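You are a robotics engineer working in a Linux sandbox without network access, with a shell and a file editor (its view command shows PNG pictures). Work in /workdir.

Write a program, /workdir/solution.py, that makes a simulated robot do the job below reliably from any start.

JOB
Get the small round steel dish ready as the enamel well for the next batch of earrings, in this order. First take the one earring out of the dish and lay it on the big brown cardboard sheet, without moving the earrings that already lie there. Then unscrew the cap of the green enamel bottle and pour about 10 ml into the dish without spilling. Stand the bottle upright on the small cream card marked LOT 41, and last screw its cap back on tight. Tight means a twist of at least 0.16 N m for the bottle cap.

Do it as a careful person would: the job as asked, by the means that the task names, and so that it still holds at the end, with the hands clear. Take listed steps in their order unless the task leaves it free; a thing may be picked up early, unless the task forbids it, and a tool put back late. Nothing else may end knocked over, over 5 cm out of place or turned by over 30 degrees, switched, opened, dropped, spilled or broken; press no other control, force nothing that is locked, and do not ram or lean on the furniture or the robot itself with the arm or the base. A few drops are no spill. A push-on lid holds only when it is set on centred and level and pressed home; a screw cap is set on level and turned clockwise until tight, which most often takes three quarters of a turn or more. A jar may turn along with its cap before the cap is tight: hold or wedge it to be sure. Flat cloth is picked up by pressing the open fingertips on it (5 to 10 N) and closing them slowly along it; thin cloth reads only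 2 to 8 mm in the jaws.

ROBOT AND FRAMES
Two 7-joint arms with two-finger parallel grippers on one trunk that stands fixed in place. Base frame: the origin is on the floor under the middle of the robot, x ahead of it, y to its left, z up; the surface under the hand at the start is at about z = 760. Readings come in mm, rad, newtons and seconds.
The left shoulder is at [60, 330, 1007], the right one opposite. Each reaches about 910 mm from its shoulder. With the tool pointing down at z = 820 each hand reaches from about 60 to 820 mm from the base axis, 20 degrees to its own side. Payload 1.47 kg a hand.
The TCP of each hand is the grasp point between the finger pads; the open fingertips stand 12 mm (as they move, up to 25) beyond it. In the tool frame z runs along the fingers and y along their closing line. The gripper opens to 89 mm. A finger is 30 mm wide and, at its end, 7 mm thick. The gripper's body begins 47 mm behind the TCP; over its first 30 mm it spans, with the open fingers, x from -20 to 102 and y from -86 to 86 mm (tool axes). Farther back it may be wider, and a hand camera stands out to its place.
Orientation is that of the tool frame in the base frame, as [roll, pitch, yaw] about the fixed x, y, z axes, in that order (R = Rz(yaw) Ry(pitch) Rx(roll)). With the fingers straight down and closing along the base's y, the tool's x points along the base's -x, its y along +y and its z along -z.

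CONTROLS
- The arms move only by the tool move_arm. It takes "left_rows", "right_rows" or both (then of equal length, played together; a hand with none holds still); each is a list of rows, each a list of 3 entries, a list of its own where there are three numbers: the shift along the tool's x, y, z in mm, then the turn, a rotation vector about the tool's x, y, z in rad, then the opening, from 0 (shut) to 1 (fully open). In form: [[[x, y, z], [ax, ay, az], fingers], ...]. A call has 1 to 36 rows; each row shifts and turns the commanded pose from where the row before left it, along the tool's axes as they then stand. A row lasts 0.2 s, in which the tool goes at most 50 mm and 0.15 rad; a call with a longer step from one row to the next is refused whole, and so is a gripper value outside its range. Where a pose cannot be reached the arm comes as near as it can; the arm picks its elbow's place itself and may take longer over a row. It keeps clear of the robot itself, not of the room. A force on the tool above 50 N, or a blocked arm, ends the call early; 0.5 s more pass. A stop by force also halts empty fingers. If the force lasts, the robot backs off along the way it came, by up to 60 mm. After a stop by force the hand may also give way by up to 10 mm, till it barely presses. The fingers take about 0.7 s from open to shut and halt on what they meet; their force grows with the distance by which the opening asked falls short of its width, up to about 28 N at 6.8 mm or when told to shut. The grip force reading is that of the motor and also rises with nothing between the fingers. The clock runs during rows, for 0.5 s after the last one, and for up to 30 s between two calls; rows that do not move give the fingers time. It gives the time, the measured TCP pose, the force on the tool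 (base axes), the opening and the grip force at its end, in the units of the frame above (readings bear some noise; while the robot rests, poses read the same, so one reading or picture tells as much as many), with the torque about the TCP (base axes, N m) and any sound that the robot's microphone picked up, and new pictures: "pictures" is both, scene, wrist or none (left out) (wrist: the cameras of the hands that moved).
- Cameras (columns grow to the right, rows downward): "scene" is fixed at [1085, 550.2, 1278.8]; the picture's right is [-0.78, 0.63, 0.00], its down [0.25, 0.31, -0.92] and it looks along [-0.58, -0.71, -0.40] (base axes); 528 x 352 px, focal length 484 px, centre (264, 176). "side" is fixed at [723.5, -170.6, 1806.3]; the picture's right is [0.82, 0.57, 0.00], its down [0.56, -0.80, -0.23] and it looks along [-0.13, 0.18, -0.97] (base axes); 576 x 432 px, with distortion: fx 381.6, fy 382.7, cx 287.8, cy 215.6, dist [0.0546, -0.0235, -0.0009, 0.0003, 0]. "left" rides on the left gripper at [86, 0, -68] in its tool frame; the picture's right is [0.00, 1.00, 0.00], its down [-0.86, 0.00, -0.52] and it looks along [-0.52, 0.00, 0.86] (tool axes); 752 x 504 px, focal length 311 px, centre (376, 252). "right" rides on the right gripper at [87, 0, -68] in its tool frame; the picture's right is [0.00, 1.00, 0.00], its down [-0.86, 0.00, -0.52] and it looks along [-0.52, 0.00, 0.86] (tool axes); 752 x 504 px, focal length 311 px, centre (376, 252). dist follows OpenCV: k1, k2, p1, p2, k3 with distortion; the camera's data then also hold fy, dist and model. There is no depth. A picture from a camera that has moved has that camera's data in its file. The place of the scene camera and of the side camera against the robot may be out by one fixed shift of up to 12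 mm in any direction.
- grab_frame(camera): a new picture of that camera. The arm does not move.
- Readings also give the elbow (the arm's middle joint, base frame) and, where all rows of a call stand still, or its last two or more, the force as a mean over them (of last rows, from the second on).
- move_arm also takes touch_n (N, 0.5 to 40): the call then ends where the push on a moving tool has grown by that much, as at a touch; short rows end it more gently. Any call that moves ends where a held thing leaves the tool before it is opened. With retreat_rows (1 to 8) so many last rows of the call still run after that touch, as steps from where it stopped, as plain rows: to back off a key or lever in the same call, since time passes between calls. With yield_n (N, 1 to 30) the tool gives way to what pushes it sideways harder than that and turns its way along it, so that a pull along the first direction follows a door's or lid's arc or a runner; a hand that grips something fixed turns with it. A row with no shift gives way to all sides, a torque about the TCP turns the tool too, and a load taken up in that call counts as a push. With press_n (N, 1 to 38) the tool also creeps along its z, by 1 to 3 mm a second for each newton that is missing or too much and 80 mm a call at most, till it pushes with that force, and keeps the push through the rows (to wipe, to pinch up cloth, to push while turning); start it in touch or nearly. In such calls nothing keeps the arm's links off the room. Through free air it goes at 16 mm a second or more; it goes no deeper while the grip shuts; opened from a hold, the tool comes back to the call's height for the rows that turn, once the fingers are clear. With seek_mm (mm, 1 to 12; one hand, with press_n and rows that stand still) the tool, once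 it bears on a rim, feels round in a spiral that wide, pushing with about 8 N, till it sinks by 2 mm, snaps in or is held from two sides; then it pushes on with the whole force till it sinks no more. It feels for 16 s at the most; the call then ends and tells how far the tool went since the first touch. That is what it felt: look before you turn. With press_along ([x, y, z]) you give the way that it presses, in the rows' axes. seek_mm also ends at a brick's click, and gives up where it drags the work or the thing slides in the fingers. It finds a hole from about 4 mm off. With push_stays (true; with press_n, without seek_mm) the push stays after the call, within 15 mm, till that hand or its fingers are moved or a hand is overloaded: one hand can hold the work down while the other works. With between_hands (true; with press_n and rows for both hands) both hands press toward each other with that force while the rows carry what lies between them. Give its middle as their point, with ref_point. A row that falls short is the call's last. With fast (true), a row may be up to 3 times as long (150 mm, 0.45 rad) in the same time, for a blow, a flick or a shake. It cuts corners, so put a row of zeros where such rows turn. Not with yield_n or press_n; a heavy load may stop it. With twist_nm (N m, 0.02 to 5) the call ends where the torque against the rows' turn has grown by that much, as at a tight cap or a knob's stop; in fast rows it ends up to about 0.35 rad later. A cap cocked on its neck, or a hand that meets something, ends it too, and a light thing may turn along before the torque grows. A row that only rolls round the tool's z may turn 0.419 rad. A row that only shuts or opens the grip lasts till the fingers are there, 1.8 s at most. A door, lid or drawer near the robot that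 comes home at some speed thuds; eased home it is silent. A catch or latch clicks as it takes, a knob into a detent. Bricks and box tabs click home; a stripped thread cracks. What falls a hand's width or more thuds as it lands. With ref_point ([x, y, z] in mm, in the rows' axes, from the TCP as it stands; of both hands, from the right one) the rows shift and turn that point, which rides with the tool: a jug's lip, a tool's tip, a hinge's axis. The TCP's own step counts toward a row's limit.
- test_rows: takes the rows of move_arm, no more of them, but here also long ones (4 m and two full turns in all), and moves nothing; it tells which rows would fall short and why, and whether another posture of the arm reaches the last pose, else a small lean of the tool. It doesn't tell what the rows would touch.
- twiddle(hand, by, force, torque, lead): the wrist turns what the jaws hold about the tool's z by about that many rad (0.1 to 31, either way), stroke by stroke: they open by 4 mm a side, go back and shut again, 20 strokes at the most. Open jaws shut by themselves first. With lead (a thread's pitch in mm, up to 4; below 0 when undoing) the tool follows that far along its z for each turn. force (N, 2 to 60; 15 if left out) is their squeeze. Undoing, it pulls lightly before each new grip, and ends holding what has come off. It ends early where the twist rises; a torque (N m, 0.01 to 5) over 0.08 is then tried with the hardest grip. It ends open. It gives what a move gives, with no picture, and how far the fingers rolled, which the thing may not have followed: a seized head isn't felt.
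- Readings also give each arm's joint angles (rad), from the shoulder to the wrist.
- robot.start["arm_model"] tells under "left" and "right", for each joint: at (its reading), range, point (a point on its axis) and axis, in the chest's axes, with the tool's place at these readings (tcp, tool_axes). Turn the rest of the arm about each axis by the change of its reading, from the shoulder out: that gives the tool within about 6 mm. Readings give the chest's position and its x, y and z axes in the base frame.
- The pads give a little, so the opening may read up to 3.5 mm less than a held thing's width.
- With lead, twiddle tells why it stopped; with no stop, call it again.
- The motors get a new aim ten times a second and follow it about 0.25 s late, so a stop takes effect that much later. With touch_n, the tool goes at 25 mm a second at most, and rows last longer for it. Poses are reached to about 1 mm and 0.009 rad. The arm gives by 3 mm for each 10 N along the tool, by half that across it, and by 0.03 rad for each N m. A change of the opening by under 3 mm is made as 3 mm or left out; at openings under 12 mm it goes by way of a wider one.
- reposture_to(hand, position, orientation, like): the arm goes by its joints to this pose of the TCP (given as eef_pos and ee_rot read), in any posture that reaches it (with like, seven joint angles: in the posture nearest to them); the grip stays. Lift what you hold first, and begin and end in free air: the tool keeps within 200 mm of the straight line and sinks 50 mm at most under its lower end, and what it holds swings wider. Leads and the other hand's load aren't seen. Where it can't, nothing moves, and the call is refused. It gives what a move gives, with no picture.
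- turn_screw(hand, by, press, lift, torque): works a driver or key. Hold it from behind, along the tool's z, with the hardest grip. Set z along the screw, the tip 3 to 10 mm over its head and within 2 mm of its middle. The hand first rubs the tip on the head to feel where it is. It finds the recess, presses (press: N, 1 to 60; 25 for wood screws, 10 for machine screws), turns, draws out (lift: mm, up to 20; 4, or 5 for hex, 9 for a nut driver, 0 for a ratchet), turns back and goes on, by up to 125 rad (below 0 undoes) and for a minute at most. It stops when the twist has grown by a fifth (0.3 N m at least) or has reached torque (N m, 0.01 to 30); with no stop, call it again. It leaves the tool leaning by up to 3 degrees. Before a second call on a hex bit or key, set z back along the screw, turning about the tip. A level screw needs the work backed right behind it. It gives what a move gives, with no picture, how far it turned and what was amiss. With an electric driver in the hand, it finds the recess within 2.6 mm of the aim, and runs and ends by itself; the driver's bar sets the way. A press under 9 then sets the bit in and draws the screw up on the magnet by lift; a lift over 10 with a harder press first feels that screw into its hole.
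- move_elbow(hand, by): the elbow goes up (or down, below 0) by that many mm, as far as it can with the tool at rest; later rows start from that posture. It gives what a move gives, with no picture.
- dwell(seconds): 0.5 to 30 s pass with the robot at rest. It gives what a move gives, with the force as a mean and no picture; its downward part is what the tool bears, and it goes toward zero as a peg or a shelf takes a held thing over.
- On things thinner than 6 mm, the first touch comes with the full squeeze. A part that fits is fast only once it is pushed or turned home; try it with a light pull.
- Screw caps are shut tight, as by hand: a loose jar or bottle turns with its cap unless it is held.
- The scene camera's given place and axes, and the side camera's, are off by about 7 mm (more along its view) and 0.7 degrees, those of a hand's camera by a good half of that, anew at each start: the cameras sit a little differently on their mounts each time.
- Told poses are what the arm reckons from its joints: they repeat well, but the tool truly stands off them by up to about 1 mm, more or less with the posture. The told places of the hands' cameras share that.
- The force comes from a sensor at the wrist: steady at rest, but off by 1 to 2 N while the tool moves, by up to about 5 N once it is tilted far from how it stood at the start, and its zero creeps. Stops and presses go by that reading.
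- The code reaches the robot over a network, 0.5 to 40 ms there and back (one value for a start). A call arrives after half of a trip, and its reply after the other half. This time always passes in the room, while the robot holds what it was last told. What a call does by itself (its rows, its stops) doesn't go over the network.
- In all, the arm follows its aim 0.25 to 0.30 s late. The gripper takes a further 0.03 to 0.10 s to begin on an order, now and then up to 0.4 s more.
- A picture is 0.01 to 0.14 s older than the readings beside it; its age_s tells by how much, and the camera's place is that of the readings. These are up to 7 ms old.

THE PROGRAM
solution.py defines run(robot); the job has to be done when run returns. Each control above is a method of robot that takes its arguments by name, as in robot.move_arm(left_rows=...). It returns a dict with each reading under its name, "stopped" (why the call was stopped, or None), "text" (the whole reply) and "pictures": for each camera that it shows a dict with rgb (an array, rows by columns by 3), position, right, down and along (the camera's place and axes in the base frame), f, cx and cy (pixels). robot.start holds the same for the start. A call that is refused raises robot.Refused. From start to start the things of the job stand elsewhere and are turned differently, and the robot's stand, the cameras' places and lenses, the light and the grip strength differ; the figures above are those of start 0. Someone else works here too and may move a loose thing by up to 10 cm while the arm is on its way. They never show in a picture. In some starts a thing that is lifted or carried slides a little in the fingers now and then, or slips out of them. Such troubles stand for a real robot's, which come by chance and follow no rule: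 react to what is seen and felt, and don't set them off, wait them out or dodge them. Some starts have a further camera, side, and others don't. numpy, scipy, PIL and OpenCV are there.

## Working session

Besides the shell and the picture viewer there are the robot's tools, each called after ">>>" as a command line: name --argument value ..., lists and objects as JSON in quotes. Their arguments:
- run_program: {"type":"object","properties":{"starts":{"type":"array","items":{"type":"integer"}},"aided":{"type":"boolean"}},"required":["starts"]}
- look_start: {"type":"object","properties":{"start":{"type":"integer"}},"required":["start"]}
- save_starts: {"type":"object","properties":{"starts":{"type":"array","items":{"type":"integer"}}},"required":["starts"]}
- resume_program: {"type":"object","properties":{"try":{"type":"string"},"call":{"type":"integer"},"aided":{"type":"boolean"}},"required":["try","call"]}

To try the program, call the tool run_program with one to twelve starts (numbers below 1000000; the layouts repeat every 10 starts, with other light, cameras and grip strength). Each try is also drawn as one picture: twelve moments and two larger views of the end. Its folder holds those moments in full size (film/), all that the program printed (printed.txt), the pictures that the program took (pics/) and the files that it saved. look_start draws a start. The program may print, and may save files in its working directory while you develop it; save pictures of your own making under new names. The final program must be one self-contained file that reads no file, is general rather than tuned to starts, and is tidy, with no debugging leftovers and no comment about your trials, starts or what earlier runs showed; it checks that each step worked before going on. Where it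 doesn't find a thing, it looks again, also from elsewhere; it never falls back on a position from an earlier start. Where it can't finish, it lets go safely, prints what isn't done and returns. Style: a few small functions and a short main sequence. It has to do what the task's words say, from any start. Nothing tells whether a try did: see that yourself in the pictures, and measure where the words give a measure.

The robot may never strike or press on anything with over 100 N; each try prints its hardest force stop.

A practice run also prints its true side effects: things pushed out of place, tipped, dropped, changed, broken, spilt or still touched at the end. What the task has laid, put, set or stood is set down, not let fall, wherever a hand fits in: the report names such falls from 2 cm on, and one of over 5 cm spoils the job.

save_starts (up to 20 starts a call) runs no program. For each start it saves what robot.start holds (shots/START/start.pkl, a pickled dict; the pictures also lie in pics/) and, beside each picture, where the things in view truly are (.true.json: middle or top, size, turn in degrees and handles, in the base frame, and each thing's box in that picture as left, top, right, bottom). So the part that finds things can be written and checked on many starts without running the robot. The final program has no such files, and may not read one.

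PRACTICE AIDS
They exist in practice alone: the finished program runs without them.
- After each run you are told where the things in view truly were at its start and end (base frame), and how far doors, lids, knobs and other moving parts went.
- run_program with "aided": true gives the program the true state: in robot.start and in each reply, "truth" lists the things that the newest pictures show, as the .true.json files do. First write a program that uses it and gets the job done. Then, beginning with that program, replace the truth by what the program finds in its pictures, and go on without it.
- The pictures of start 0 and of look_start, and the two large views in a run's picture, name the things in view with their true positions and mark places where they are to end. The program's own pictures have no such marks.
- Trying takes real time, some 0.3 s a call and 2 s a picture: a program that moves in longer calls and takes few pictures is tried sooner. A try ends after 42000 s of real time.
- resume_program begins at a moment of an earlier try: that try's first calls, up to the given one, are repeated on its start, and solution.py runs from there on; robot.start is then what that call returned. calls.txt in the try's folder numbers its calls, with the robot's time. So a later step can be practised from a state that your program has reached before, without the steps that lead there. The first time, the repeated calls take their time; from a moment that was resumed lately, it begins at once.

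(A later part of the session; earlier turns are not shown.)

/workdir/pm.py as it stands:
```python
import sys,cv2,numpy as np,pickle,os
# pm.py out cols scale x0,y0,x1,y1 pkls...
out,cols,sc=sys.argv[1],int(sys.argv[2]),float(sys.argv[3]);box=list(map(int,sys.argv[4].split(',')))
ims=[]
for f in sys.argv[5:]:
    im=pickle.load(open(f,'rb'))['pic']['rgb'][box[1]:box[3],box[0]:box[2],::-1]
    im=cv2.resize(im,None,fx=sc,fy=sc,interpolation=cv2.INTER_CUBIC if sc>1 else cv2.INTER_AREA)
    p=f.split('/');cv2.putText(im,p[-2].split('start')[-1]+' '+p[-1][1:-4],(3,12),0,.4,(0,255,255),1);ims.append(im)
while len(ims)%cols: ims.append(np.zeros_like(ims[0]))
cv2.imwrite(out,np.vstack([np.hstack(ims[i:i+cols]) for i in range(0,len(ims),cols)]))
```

>>> run_program --starts '[20,21,26,34]' --aided true

```text
start 20: the program ran to its end; ended at 97 s after 88 calls; force stops 1, the hardest at 54 N; side effects: earring dish is still touched; picture: runs/019_start20/film.png
truly, at the start (base frame, mm): green earring middle [590.0, -60.0, 769.0], turned 90.0 degrees; cardboard sheet middle [758.0, -183.0, 762.0], turned 90.0 degrees; green enamel bottle middle [639.0, 145.0, 806.0], turned -72.0 degrees; steel dish middle [590.0, -60.0, 774.0], turned 90.0 degrees; lot card middle [480.0, 20.0, 760.0], turned 90.0 degrees; bottle cap middle [515.0, 330.0, 852.0], turned 90.0 degrees; bottle cap middle [570.0, 275.0, 852.0], turned 90.0 degrees; bottle cap middle [639.0, 145.0, 848.0], turned -72.0 degrees; black enamel bottle middle [515.0, 330.0, 808.0], turned 90.0 degrees; yellow enamel bottle middle [570.0, 275.0, 808.0], turned 90.0 degrees; bottle cap middle [575.0, 385.0, 852.0], turned 90.0 degrees; bottle cap middle [510.0, 450.0, 864.0], turned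 -90.0 degrees; spray button middle [685.0, 87.0, 861.0], slid to -0.0 (shut 0.0, open 5.0); white enamel bottle middle [575.0, 385.0, 808.0], turned 90.0 degrees
truly, at the end (base frame, mm): green earring middle [592.0, -58.0, 769.0], turned 57.0 degrees; cardboard sheet middle [758.0, -183.0, 762.0], turned 90.0 degrees; green enamel bottle middle [639.0, 145.0, 806.0], turned -72.0 degrees; steel dish middle [603.0, -39.0, 775.0], turned 86.0 degrees; lot card middle [480.0, 20.0, 760.0], turned 90.0 degrees; red earring middle [713.0, -24.0, 772.0], turned -55.0 degrees; red earring middle [713.0, -34.0, 762.0], turned -101.0 degrees; red earring middle [712.0, -33.0, 768.0], turned -22.0 degrees; red earring middle [715.0, -25.0, 769.0], turned -87.0 degrees; red earring middle [712.0, -23.0, 762.0], turned 94.0 degrees; red earring middle [716.0, -26.0, 764.0], turned -7.0 degrees; red earring middle [717.0, -12.0, 765.0], turned 136.0 degrees; red earring middle [722.0, -35.0, 766.0], turned -49.0 degrees; red earring middle [726.0, -38.0, 771.0], turned 82.0 degrees; red earring middle [726.0, -17.0, 770.0], turned -125.0 degrees; red earring middle [726.0, -34.0, 769.0], turned 25.0 degrees
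truly, parts that move: spray button slides from 0 (shut) to 5 (open) mm: -0 at the start, -0 to -0 on the way, -0 at the end
Not done: lay the earring on the sheet, open the green bottle, pour 10 ml into the dish, stand the bottle on the card, screw the cap on tight (the fingers did not come down beside the earring).

start 21: the program ran to its end; ended at 231 s after 206 calls; force stops 0; side effects: none; picture: runs/019_start21/film.png
truly, at the start (base frame, mm): green earring middle [640.0, -60.0, 769.0], turned 90.0 degrees; cardboard sheet middle [808.0, -183.0, 762.0], turned 90.0 degrees; green enamel bottle middle [718.0, 210.0, 806.0], turned 7.0 degrees; steel dish middle [640.0, -60.0, 774.0], turned 90.0 degrees; lot card middle [532.0, 69.0, 760.0], turned -114.0 degrees; bottle cap middle [565.0, 330.0, 852.0], turned 90.0 degrees; bottle cap middle [620.0, 275.0, 852.0], turned 90.0 degrees; black enamel bottle middle [565.0, 330.0, 808.0], turned 90.0 degrees; bottle cap middle [560.0, 450.0, 864.0], turned -90.0 degrees; yellow enamel bottle middle [620.0, 275.0, 808.0], turned 90.0 degrees; bottle cap middle [625.0, 385.0, 852.0], turned 90.0 degrees; hardener bottle middle [560.0, 450.0, 814.0], turned -90.0 degrees; white enamel bottle middle [625.0, 385.0, 808.0], turned 90.0 degrees; bottle cap middle [718.0, 210.0, 848.0], turned 7.0 degrees; spray button middle [735.0, 87.0, 861.0], slid to -0.0 (shut 0.0, open 5.0); wooden stirrer middle [565.0, 547.0, 828.0], turned 90.0 degrees
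truly, at the end (base frame, mm): green earring middle [753.0, -110.0, 765.0], turned 107.0 degrees; cardboard sheet middle [808.0, -183.0, 762.0], turned 90.0 degrees; green enamel bottle middle [531.0, 69.0, 807.0], turned 7.0 degrees; steel dish middle [641.0, -55.0, 774.0], turned 90.0 degrees; lot card middle [532.0, 69.0, 760.0], turned -114.0 degrees; bottle cap middle [531.0, 69.0, 849.0], turned 48.0 degrees; bottle cap middle [565.0, 330.0, 852.0], turned 90.0 degrees; black enamel bottle middle [565.0, 330.0, 808.0], turned 90.0 degrees; bottle cap middle [560.0, 450.0, 864.0], turned -90.0 degrees; bottle cap middle [620.0, 275.0, 852.0], turned 90.0 degrees; bottle cap middle [625.0, 385.0, 852.0], turned 90.0 degrees; spray button middle [735.0, 87.0, 861.0], slid to -0.0 (shut 0.0, open 5.0); hardener bottle middle [560.0, 450.0, 814.0], turned -90.0 degrees; yellow enamel bottle middle [620.0, 275.0, 808.0], turned 90.0 degrees; red earring middle [763.0, -24.0, 772.0], turned -55.0 degrees; red earring middle [762.0, -33.0, 768.0], turned -22.0 degrees
truly, parts that move: spray button slides from 0 (shut) to 5 (open) mm: -0 at the start, -0 to -0 on the way, -0 at the end
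Done.

start 26: the program ran to its end; ended at 238 s after 209 calls; force stops 0; side effects: none; picture: runs/019_start26/film.png
truly, at the start (base frame, mm): green earring middle [590.0, -60.0, 769.0], turned 90.0 degrees; cardboard sheet middle [758.0, -183.0, 762.0], turned 90.0 degrees; green enamel bottle middle [818.0, 239.0, 806.0], turned -128.0 degrees; steel dish middle [590.0, -60.0, 774.0], turned 90.0 degrees; lot card middle [488.0, -102.0, 760.0], turned 0.0 degrees; bottle cap middle [570.0, 275.0, 852.0], turned 90.0 degrees; bottle cap middle [515.0, 330.0, 852.0], turned 90.0 degrees; yellow enamel bottle middle [570.0, 275.0, 808.0], turned 90.0 degrees; black enamel bottle middle [515.0, 330.0, 808.0], turned 90.0 degrees; bottle cap middle [575.0, 385.0, 852.0], turned 90.0 degrees; spray button middle [685.0, 87.0, 861.0], slid to -0.0 (shut 0.0, open 5.0); bottle cap middle [510.0, 450.0, 864.0], turned -90.0 degrees; white enamel bottle middle [575.0, 385.0, 808.0], turned 90.0 degrees; thinner spray bottle middle [685.0, 87.0, 805.0], turned 30.0 degrees; hardener bottle middle [510.0, 450.0, 814.0], turned -90.0 degrees; bottle cap middle [742.0, 125.0, 837.0], turned 90.0 degrees
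truly, at the end (base frame, mm): green earring middle [704.0, -107.0, 765.0], turned 116.0 degrees; cardboard sheet middle [758.0, -183.0, 762.0], turned 90.0 degrees; green enamel bottle middle [487.0, -103.0, 807.0], turned -123.0 degrees; steel dish middle [591.0, -52.0, 774.0], turned 89.0 degrees; lot card middle [488.0, -102.0, 760.0], turned 0.0 degrees; bottle cap middle [487.0, -103.0, 849.0], turned -87.0 degrees; bottle cap middle [515.0, 330.0, 852.0], turned 90.0 degrees; bottle cap middle [570.0, 275.0, 852.0], turned 90.0 degrees; black enamel bottle middle [515.0, 330.0, 808.0], turned 90.0 degrees; bottle cap middle [510.0, 450.0, 864.0], turned -90.0 degrees; bottle cap middle [575.0, 385.0, 852.0], turned 90.0 degrees; cigarette butt middle [575.0, -440.0, 767.0], turned -20.0 degrees; yellow enamel bottle middle [570.0, 275.0, 808.0], turned 90.0 degrees; hardener bottle middle [510.0, 450.0, 814.0], turned -90.0 degrees; white enamel bottle middle [575.0, 385.0, 808.0], turned 90.0 degrees; black ashtray middle [621.0, -453.0, 774.0], turned 89.0 degrees
truly, parts that move: spray button slides from 0 (shut) to 5 (open) mm: -0 at the start, -0 to -0 on the way, -0 at the end; blanks drawer slides from 0 (shut) to 85 (open) mm: -0 at the start, -0 to -0 on the way, -0 at the end
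Done.

start 34: the program ran to its end; ended at 228 s after 207 calls; force stops 0; side effects: none; picture: runs/019_start34/film.png
truly, at the start (base frame, mm): cardboard sheet middle [758.0, -233.0, 762.0], turned 90.0 degrees; green enamel bottle middle [828.0, 103.0, 806.0], turned -35.0 degrees; steel dish middle [590.0, -110.0, 774.0], turned 90.0 degrees; lot card middle [471.0, 1.0, 760.0], turned 84.0 degrees; bottle cap middle [515.0, 280.0, 852.0], turned 90.0 degrees; bottle cap middle [570.0, 225.0, 852.0], turned 90.0 degrees; black enamel bottle middle [515.0, 280.0, 808.0], turned 90.0 degrees; bottle cap middle [510.0, 400.0, 864.0], turned -90.0 degrees; bottle cap middle [575.0, 335.0, 852.0], turned 90.0 degrees; yellow enamel bottle middle [570.0, 225.0, 808.0], turned 90.0 degrees; hardener bottle middle [510.0, 400.0, 814.0], turned -90.0 degrees; white enamel bottle middle [575.0, 335.0, 808.0], turned 90.0 degrees; spray button middle [685.0, 37.0, 861.0], slid to -0.0 (shut 0.0, open 5.0)
truly, at the end (base frame, mm): green earring middle [699.0, -156.0, 771.0], turned -162.0 degrees; cardboard sheet middle [758.0, -233.0, 762.0], turned 90.0 degrees; green enamel bottle middle [471.0, 0.0, 807.0], turned -32.0 degrees; steel dish middle [590.0, -110.0, 774.0], turned 90.0 degrees; lot card middle [471.0, 1.0, 760.0], turned 84.0 degrees; bottle cap middle [471.0, 0.0, 849.0], turned 4.0 degrees; bottle cap middle [515.0, 280.0, 852.0], turned 90.0 degrees; bottle cap middle [510.0, 400.0, 864.0], turned -90.0 degrees; black enamel bottle middle [515.0, 280.0, 808.0], turned 90.0 degrees; bottle cap middle [575.0, 335.0, 852.0], turned 90.0 degrees; bottle cap middle [570.0, 225.0, 852.0], turned 90.0 degrees; hardener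 bottle middle [510.0, 400.0, 814.0], turned -90.0 degrees; white enamel bottle middle [575.0, 335.0, 808.0], turned 90.0 degrees; yellow enamel bottle middle [570.0, 225.0, 808.0], turned 90.0 degrees; wooden stirrer middle [515.0, 497.0, 828.0], turned 90.0 degrees; stick tin middle [515.0, 480.0, 795.0], turned 90.0 degrees
truly, parts that move: spray button slides from 0 (shut) to 5 (open) mm: -0 at the start, -0 to -0 on the way, -0 at the end
Done.
```

```bash
cd /workdir; for s in runs/019_*; do echo "== $s"; grep -E "TROUBLE|left the tool|POURED|turned|seated|touch [0-9]|neck " $s/log.txt | cut -c1-150; grep ANGLE $s/log.txt | awk '{printf "%s:%s ",$2,$4}'; echo; done
```

```text
== runs/019_start20
!! TROUBLE carry_earring the fingers missed the earring
!! TROUBLE carry_earring the fingers did not come down beside the earring
!! TROUBLE carry_earring the fingers did not come down beside the earring
!! TROUBLE carry_earring the fingers did not come down beside the earring
!! TROUBLE carry_earring the fingers did not come down beside the earring
!! TROUBLE carry_earring the fingers did not come down beside the earring

== runs/019_start21
  97.4 l unscrew/come_over_neck go [389.0, -152.0, 930.0, 397.0, 0.0] err [1.2, 0.0, 0.2] 0.5 gap 36>36.5 F [0.1, -0.2, 0.0] Mz 0.0  
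    pic 21 unscrew-come_over_neck 
   neck [ 389.07944672 -152.0036724   759.45601584] [ 388.18648824 -150.4172218   760.        ]
POURED 10.440417832996
  192.5 l seat_cap/come_over_neck go [531.0, 70.0, 930.0, 473.0, 0.0] err [0.1, -0.3, 0.3] 0.2 gap 0>26.5 F [-0.4, 0.3, 0.5] Mz 0.01  
    pic 68 seat_cap-come_over_neck 
   neck [531.37617249  70.07771346 758.99057379] [530.99473346  66.70253271 760.        ]
   touch 119.2094262105096
   seated 110.60942621050958
   turned 76.31516441855268 twist -0.05
   turned 152.51822861765658 twist -0.009999999999999998
   turned 228.83606687472826 twist -0.03
   turned 263.788414972942 twist 0.28
66:0.0 68:0.0 70:0.0 72:0.0 74:0.0 76:0.0 78:0.0 80:0.1 82:0.1 84:0.6 84:0.6 85:0.9 85:1.0 86:1.0 87:0.9 88:0.9 89:0.9 90:1.1 90:1.3 91:2.6 91:3.2 91:3.8 91:4.1 91:4.4 91:4.8 91:5.0 91:5.3 91:5.4 92:6.1 92:6.5 92:6.9 92:7.1 92:7.2 93:7.9 93:8.1 94:8.6 94:8.7 95:9.5 
== runs/019_start26
  98.5 l unscrew/come_over_neck go [391.0, -148.0, 930.0, 397.0, 0.0] err [0.6, -0.3, 0.6] 0.3 gap 36>36.3 F [-0.1, -0.3, 0.3] Mz -0.01  
    pic 21 unscrew-come_over_neck 
   neck [ 390.62173001 -148.2234014   759.54578007] [ 387.64043516 -150.31710109  760.        ]
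POURED 10.056330615858304
  196.9 l seat_cap/come_over_neck go [488.0, -99.0, 930.0, 473.0, 0.0] err [0.3, 0.2, -0.8] 0.2 gap 0>26.3 F [0.4, 0.0, 1.1] Mz -0.01  
    pic 69 seat_cap-come_over_neck 
   neck [487.67138706 -99.05138246 759.63719668] [ 487.2919855  -105.55303226  760.        ]
   touch 117.86280332182866
   seated 109.36280332182866
   turned 76.2033167112802 twist -0.03
   turned 152.4066334225604 twist -0.02
   turned 228.38005612560266 twist -0.02
   turned 264.47648846334096 twist 0.25
66:0.0 68:0.0 70:0.0 72:0.0 74:0.0 76:0.0 78:0.0 80:0.1 82:0.6 82:0.7 83:0.8 84:0.8 85:0.8 86:0.8 87:0.7 88:1.2 88:1.2 89:1.6 89:1.9 89:2.2 89:2.6 89:2.8 89:3.1 89:3.3 89:3.6 89:3.7 90:4.3 90:4.5 91:5.0 91:5.1 92:6.0 92:6.7 92:7.0 92:7.4 92:7.6 93:8.0 93:8.1 94:9.0 
== runs/019_start34
  97.4 l unscrew/come_over_neck go [387.0, -148.0, 930.0, 397.0, 0.0] err [1.0, -0.4, 0.3] 0.3 gap 36>36.3 F [0.2, -0.6, 0.0] Mz 0.0  
    pic 21 unscrew-come_over_neck 
   neck [ 387.10027269 -148.20819814  760.58147703] [ 385.48894395 -149.61080024  760.        ]
POURED 11.081441755838329
  190.2 l seat_cap/come_over_neck go [470.0, 3.0, 930.0, 473.0, 0.0] err [0.4, -0.2, 0.5] 0.3 gap 0>25.9 F [0.3, -0.5, 0.3] Mz 0.0  
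    pic 68 seat_cap-come_over_neck 
   neck [470.20818339   3.2231036  760.49969226] [471.56553616  -2.51021449 760.        ]
   touch 117.60030774086124
   seated 109.4003077408612
   turned 76.54101565984195 twist -0.03
   turned 152.73982702141575 twist -0.02
   turned 228.88214471921094 twist -0.01
   turned 264.00547606295856 twist 0.29
66:0.0 68:0.0 70:0.0 72:0.0 74:0.0 76:0.0 78:0.0 80:0.0 82:0.0 84:0.0 86:0.2 86:0.3 88:0.3 90:0.2 92:0.7 92:0.6 93:1.5 93:2.0 93:2.3 93:2.6 93:3.0 93:3.3 93:3.5 94:4.3 94:4.5 94:4.8 94:4.8 95:5.4 95:5.6 96:6.2 96:6.7 96:6.8 97:7.5 97:7.7 98:8.4 98:8.7 98:8.6 99:9.3 
```

```bash
cd /workdir
for s in 21 26 34; do ls runs/019_start$s/k*gauge* | tail -1; done; python pm.py v/a.png 3 0.7 0,0,752,504 $(for s in 21 26 34; do ls runs/019_start$s/k*gauge* | tail -2; ls runs/019_start$s/k* | tail -1; done); grep -n -A12 "pinch_earring/touch_down" runs/019_start20/log.txt | head -32 | cut -c1-170
```

```text
runs/019_start21/k062_pour_portion-gauge.pkl
runs/019_start26/k062_pour_portion-gauge.pkl
runs/019_start34/k062_pour_portion-gauge.pkl
49:  39.9 r pinch_earring/touch_down go [590.0, -59.0, 785.0, -8.0, -0.0] err [0.6, -0.2, 6.9] 0.1 gap 24>23.9 F [-0.2, 0.3, 0.3] Mz 0.0 {'touch_n': 1.5} STOP  the force 
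50-  41.0 r carry_earring/pinch_earring at [590.6, -59.4, 791.8] [-8.0, -0.0] gap 24>23.9 F [-2.1, -0.2, 5.1] Mz -0.01 {'press_n': 4} 
51-  42.1 r pinch_earring/grip at [593.2, -59.8, 796.6] [-8.0, 0.0] gap 0>0.0 F [1.0, 0.7, 6.1] Mz 0.0 {'press_n': 4} STOP  the force on the tool passed its limit at 54 N
52-  43.0 r pinch_earring/rise go [593.0, -60.0, 826.0, -8.0, 0.0] SHORT err [-1.8, -0.6, -4.2] 0.2 gap 0>0.0 F [0.1, -0.2, -0.3] Mz 0.0  
53-!! TROUBLE carry_earring the fingers missed the earring
54-  43.8 r carry_earring/rise go [591.0, -60.0, 835.0, -8.0, 0.0] err [0.0, 0.9, -0.1] 0.0 gap 0>0.0 F [-0.4, 0.1, -0.1] Mz 0.0  
55-  45.4 r carry_earring/locate go [693.0, -108.0, 993.0, 19.0, 20.0] err [-0.3, 0.3, 0.6] 0.3 gap 24>23.9 F [-0.4, 0.5, -0.1] Mz -0.02  
56-     TRUE green earring (587.0, -68.0, 769.0, 57.0, 14)
57-     TRUE steel dish (597.0, -50.0, 774.0, 88.0, 0)
58-    pic 12 carry_earring-locate 
59-      spot [ 704.  -106.   763.5] 71.0
60-  47.0 r look_at_earring/locate go [596.0, -52.0, 915.0, 27.0, 15.0] err [0.4, -1.0, -0.2] 0.3 gap 24>23.9 F [0.3, 0.0, -0.3] Mz 0.01  
61-    pic 13 look_at_earring-locate 
```

View /workdir/v/a.png

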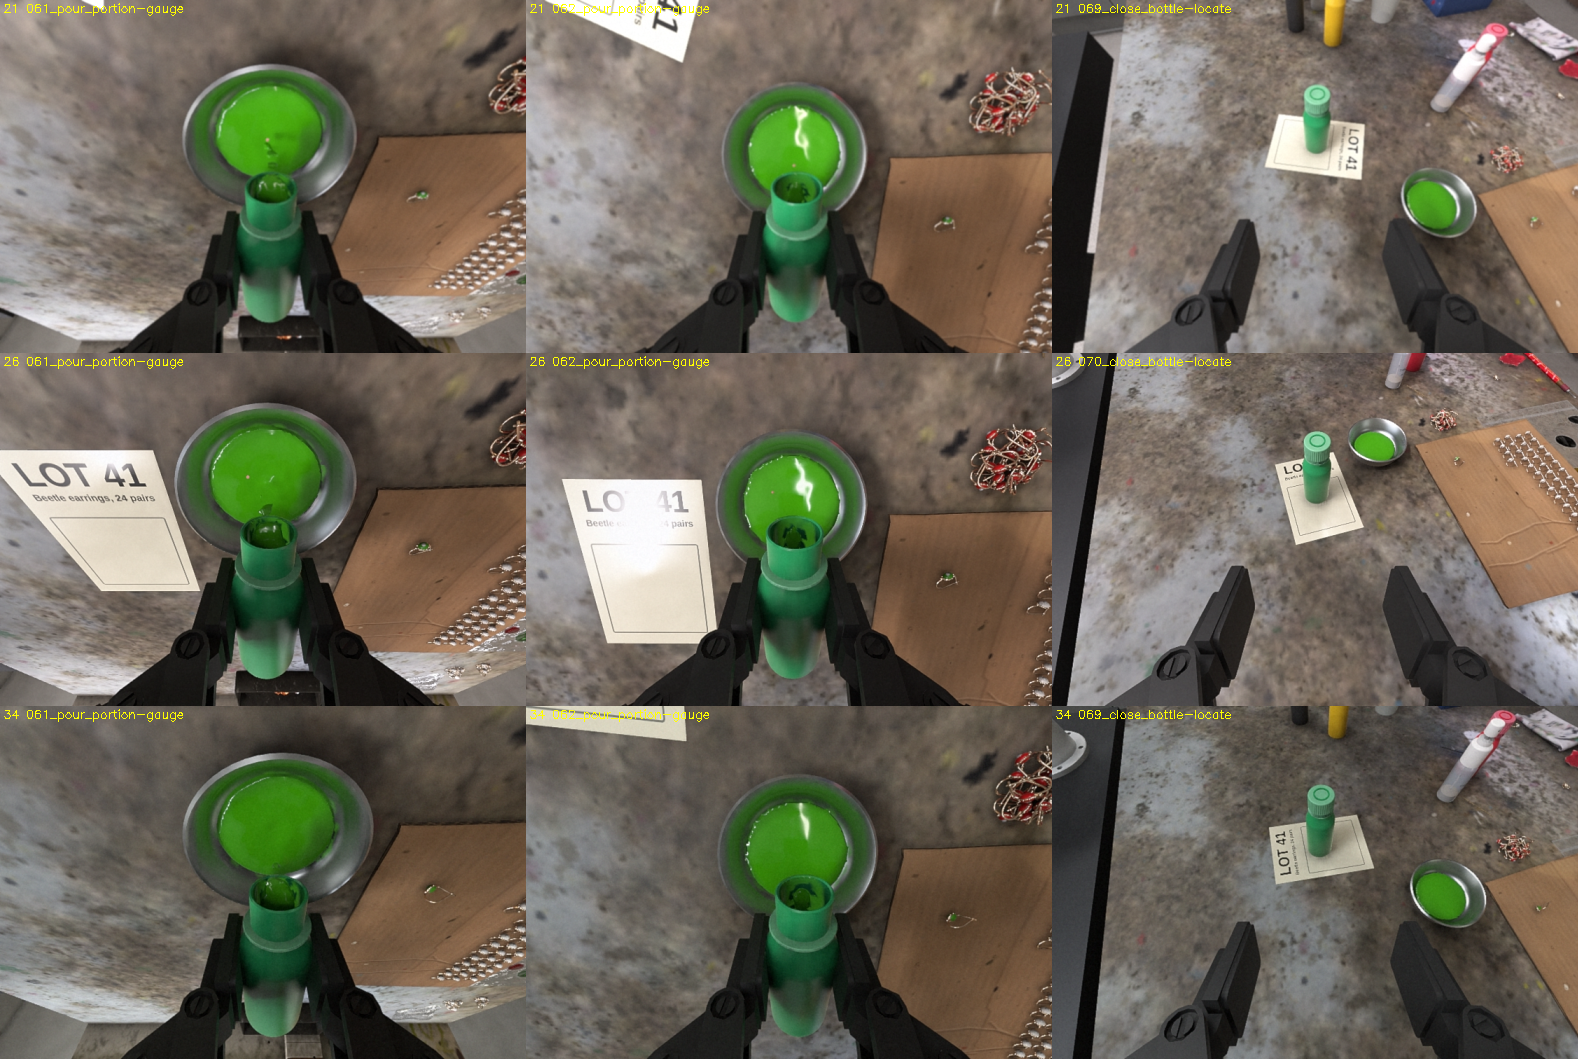

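```bash
cd /workdir; for s in 21 34; do grep -n -A3 "===== pour" runs/019_start$s/log.txt | cut -c1-120;  grep -B1 "===== pour" runs/019_start$s/log.txt | cut -c1-100; grep "/tip go" runs/019_start$s/log.txt | awk '{printf "%s:%s ",$1,$9}'; echo; done; sed -n 90,98p runs/019_start21/calls.txt; sed -n 90,98p runs/019_start34/calls.txt
```

```text
127:===== pour
128-  135.8 r pour_portion/rise go [388.0, -160.0, 865.0, 75.0, 84.0] err [-0.1, -0.4, 0.2] 0.2 gap 0>32.4 F [0.1, 0.2, 
129-  138.4 r pour_portion/locate go [641.0, -162.0, 982.0, 90.0, 45.0] err [0.3, -0.3, -0.9] 0.2 gap 0>32.4 F [0.7, 0.6
130-     TRUE green enamel bottle (641.0, -171.0, 862.0, 18.0, 39)
  134.6 l open_bottle go [400.0, 170.0, 925.0, 430.0, 0.0] err [-1.4, 0.4, -0.1] 0.5 gap 0>26.5 F [-
===== pour
140.0:39.0] 141.4:20.0] 142.2:18.0] 143.1:16.0] 144.1:14.0] 144.9:12.0] 145.7:10.0] 146.5:8.0] 147.3:6.0] 148.2:4.0] 149.0:2.0] 149.8:0.0] 150.9:-1.0] 152.0:-2.0] 152.8:-3.0] 153.7:-4.0] 154.5:-5.0] 155.3:-6.0] 156.4:-7.0] 159.6:-8.0] 161.5:-9.0] 162.6:-10.0] 163.8:-11.0] 165.1:14.0] 168.2:39.0] 
126:===== pour
127-  135.0 r pour_portion/rise go [385.0, -158.0, 865.0, 75.0, 84.0] err [-1.1, 0.5, -0.5] 0.0 gap 0>31.4 F [-0.1, -1.5
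128-  137.2 r pour_portion/locate go [590.0, -210.0, 982.0, 90.0, 45.0] err [0.3, -0.7, 0.0] 0.3 gap 0>31.4 F [0.0, -0.4
129-     TRUE green enamel bottle (591.0, -222.0, 863.0, -13.0, 39)
  133.9 l open_bottle go [400.0, 170.0, 925.0, 430.0, 0.0] err [0.4, -0.6, 0.2] 0.2 gap 0>25.9 F [0.
===== pour
138.8:39.0] 140.1:20.0] 141.0:18.0] 142.0:16.0] 142.7:14.0] 143.5:12.0] 144.3:10.0] 145.1:8.0] 145.9:6.0] 146.7:4.0] 147.6:2.0] 148.5:0.0] 149.4:-2.0] 150.5:-4.0] 151.4:-6.0] 152.2:-8.0] 153.3:-9.0] 155.9:-10.0] 157.5:-11.0] 158.6:-12.0] 160.0:-13.0] 161.1:-14.0] 162.4:-15.0] 163.8:10.0] 166.9:39.0] 
90 130.8 s move_arm
91 131.9 s move_arm
92 134.6 s move_arm
93 135.8 s move_arm
94 138.4 s move_arm
95 138.4 s grab_frame
96 140.0 s move_arm
97 141.4 s move_arm
98 141.4 s grab_frame
90 130.2 s move_arm
91 131.4 s move_arm
92 133.9 s move_arm
93 135.0 s move_arm
94 137.2 s move_arm
95 137.2 s grab_frame
96 138.8 s move_arm
97 140.1 s move_arm
98 140.1 s grab_frame
```

```bash
cd /workdir; ls; cat build.sh; wc -l src/*.py; cat src/1_arm.py
```

```text
__pycache__
build.sh
e1.py
e10.py
e11.py
e12.py
e13.py
e14.py
e2.py
e3.py
e4.py
e5.py
e6.py
e7.py
e8.py
e9.py
kin.py
lib0.py
m0.pkl
mont.py
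mounts.pkl
off.py
pics
pm.py
runs
shots
solution.py
src
start0
t1.py
t10.py
t2.py
t3.py
t4.py
t5.py
t6.py
t7.py
t8.py
t9.py
truth.py
v
x2.py
x3.py
#!/bin/sh
# dev build: build.sh [extra.py]
cat src/1_arm.py src/0_dev.py src/2_calib.py src/3_see.py src/4_job.py $1 > solution.py; python -m py_compile solution.py
   29 src/0_dev.py
  191 src/1_arm.py
   58 src/2_calib.py
  128 src/3_see.py
  380 src/4_job.py
  786 total
"""Readies the steel dish as an enamel well: earring out, 10 ml in, bottle capped on its card.

Lengths are in mm and angles in degrees, in the base frame. A hand's attitude is (az, tilt):
the fingers lean by tilt from straight down toward the bearing az, with the camera on that side.
"""
import time
from functools import cached_property

import cv2
import numpy as np
from scipy.optimize import least_squares, minimize
from scipy.spatial.transform import Rotation

TABLE, SHEET_TOP, DISH_FLOOR, DISH_RIM = 760.0, 763.5, 767.5, 787.0
DISH_RADIUS = 41.3
CARD_SIDES = (90, 130)
BODY = ((0, 15.0), (2, 16.2), (60, 16.2), (73, 11.5))  # (height, radius) along the bottle
CAPPED = (BODY, ((75, 13.2), (95, 13.2)))
UNCAPPED = (BODY, ((75, 13.3), (77, 13.3)), ((75, 10.3), (92, 10.3)))
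TIP = 25.3  # how far the nearly shut fingertips stand beyond the TCP
FULL_OPENING = 88.8
SHOULDER = np.array([60.0, 330.0])
CAMERA = np.array([87.0, 0.0, -68.0])
UP = np.array([0.0, 0.0, 1.0])
STILL = (np.zeros(3), np.zeros(3))


class Trouble(Exception):
    """A step could not be finished."""


def attitude(az, tilt):
    return Rotation.from_euler("ZY", [az, -tilt], degrees=True).as_matrix() @ np.diag([1.0, -1, -1])


def heading(az):
    return np.array([np.cos(np.radians(az)), np.sin(np.radians(az)), 0.0])


def at(xy, z):
    return np.array([xy[0], xy[1], z], float)


def apart(a, b):
    return float(np.linalg.norm(np.subtract(a[:2], b[:2])))


def grid(centre, half, cell):
    """Points of a level square, x along the columns and y along the rows."""
    steps = np.arange(-half, half + cell / 2, cell)
    x, y = np.meshgrid(steps, steps)
    return np.dstack([x, y, 0 * x]) + centre


def blur(image, sigma):
    return cv2.GaussianBlur(image, (0, 0), sigma)


class View:
    """A picture of a hand's camera, corrected for the error of its mount and for its colour cast."""

    def __init__(self, picture, mount=np.zeros(6), tint=np.ones(3)):
        self.picture, self.tint = picture, tint
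        told = np.column_stack([picture[key] for key in ("right", "down", "along")])
        self.axes = told @ Rotation.from_rotvec(mount[3:] / 1000).as_matrix()
        self.origin = picture["position"] + told @ mount[:3]
        self.f, self.centre = picture["f"], np.array([picture["cx"], picture["cy"]]) - 0.5

    @cached_property
    def rgb(self):
        return (self.picture["rgb"] / self.tint).astype(np.float32)

    def pixels(self, points):
        local = (points - self.origin) @ self.axes
        return self.f * local[..., :2] / np.maximum(local[..., 2:], 1) + self.centre

    def points(self, pixels, z):
        flat = (pixels - self.centre) / self.f
        rays = np.concatenate([flat, np.ones_like(flat[..., :1])], -1) @ self.axes.T
        return self.origin + rays * (z - self.origin[2]) / rays[..., 2:]

    def sample(self, points):
        """The colours seen at a grid of points."""
        return cv2.remap(self.rgb, self.pixels(points).astype(np.float32), None, cv2.INTER_LINEAR)


class Hand:
    """One arm with its gripper and its camera; both hands share the newest readings."""

    def __init__(self, robot, name, readings):
        self.robot, self.name, self.readings = robot, name, readings
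        self.side, self.least_az = (1, 150) if name == "left" else (-1, -150)
        self.gap = FULL_OPENING
        self.mount, self.tint = np.zeros(6), np.ones(3)

    def read(self, key):
        return np.array(self.readings[f"{self.name}_{key}"], float)

    @property
    def pos(self):
        return self.read("eef_pos")

    @property
    def axes(self):
        return Rotation.from_euler("xyz", self.read("ee_rot")).as_matrix()

    @property
    def angles(self):
        _, y, z = self.axes.T
        az = (np.degrees(np.arctan2(y[0], -y[1])) - self.least_az) % 360 + self.least_az
        return az, np.degrees(np.arctan2(z @ heading(az), -z[2]))

    @property
    def holds(self):
        return self.gap == 0 and self.read("opening") >= 0.4

    def lean_toward(self, place):
        """An attitude in which the hand reaches the place: the farther, the more it leans."""
        x, y = place[:2] - SHOULDER * [1, self.side]
        az = (np.degrees(np.arctan2(y, x)) - self.least_az) % 360 + self.least_az
        return az, np.interp(np.hypot(x, y), [660, 700, 780, 840, 880], [0, 15, 30, 42, 55])

    def play(self, rows, **options):
        """Runs the rows. With options, tells whether they stopped the hand; without, a stop is trouble."""
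        for i in range(0, len(rows), 36):
            part = [[list(map(float, shift)), list(map(float, turn)), self.gap / FULL_OPENING] for shift, turn in rows[i:i + 36]]
            reply = self.robot.move_arm(**{f"{self.name}_rows": part}, pictures="none", **options)
            self.readings.update(reply)
            log(self, rows, options, reply)
            if reply["stopped"] and not options:
                raise Trouble(reply["stopped"])
            if reply["stopped"]:
                return True
        return False

    def go(self, pos=None, az=None, tilt=None, point=np.zeros(3), step=35, turn=7.5, **options):
        """Moves a point of the tool (the TCP if none is given) in a line to pos."""
        p, R = self.pos, self.axes
        start = np.r_[p + R @ point, self.angles]
        goal = np.r_[start[:3] if pos is None else pos, start[3] if az is None else az, start[4] if tilt is None else tilt]
        way = goal - start
        count = int(np.ceil(max(np.linalg.norm(way[:3]) / step, np.hypot(*way[3:]) / turn, 0.5)))
        rows = []
        for share in np.arange(1, count + 1) / count:
            here = start + share * way
            S = attitude(*here[3:])
            q = here[:3] - S @ point
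            rows.append((R.T @ (q - p), Rotation.from_matrix(R.T @ S).as_rotvec()))
            p, R = q, S
        aim(goal, p, R)
        return self.play(rows, **options)

    def reach(self, pos, az=None, tilt=None, point=np.zeros(3), step=20):
        """A move that has to arrive."""
        self.go(pos, az, tilt, point, step)
        if np.linalg.norm(self.pos + self.axes @ point - pos) > 8:
            raise Trouble(f"the {self.name} hand cannot reach {np.round(pos)}")

    def touch_down(self, depth, force):
        """Sinks slowly by up to depth; tells whether it met something."""
        return self.go(self.pos - depth * UP, step=1.5, touch_n=force)

    def rise(self, z):
        if self.pos[2] < z:
            self.go(at(self.pos, z), step=20)

    def roll(self, angle, turn, **options):
        """Turns about the fingers' axis, clockwise as seen from the wrist."""
        count = int(np.ceil(abs(angle) / turn))
        return self.play([(np.zeros(3), np.radians(angle / count) * UP)] * count, **options)

    def grip(self, gap, **options):
        self.gap = gap
        self.play([STILL], **options)
        return float(self.read("opening"))

    def reposture(self, pos, az, tilt, like):
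        turn = Rotation.from_matrix(attitude(az, tilt)).as_euler("xyz")
        self.readings.update(self.robot.reposture_to(
            hand=self.name, position=list(map(float, pos)), orientation=list(map(float, turn)), like=like))

    def look(self):
        reply = self.robot.grab_frame(camera=self.name)
        keep(self, reply)
        return View(reply["pictures"][self.name], self.mount, self.tint)

    def look_at(self, target, az, tilt, distance):
        """Takes a picture with the target well clear of the fingers."""
        sight = attitude(az, tilt) @ [-0.3, 0, 0.954]
        self.go(target - distance * sight, az, tilt, point=CAMERA, step=30, turn=7)
        return self.look()
```

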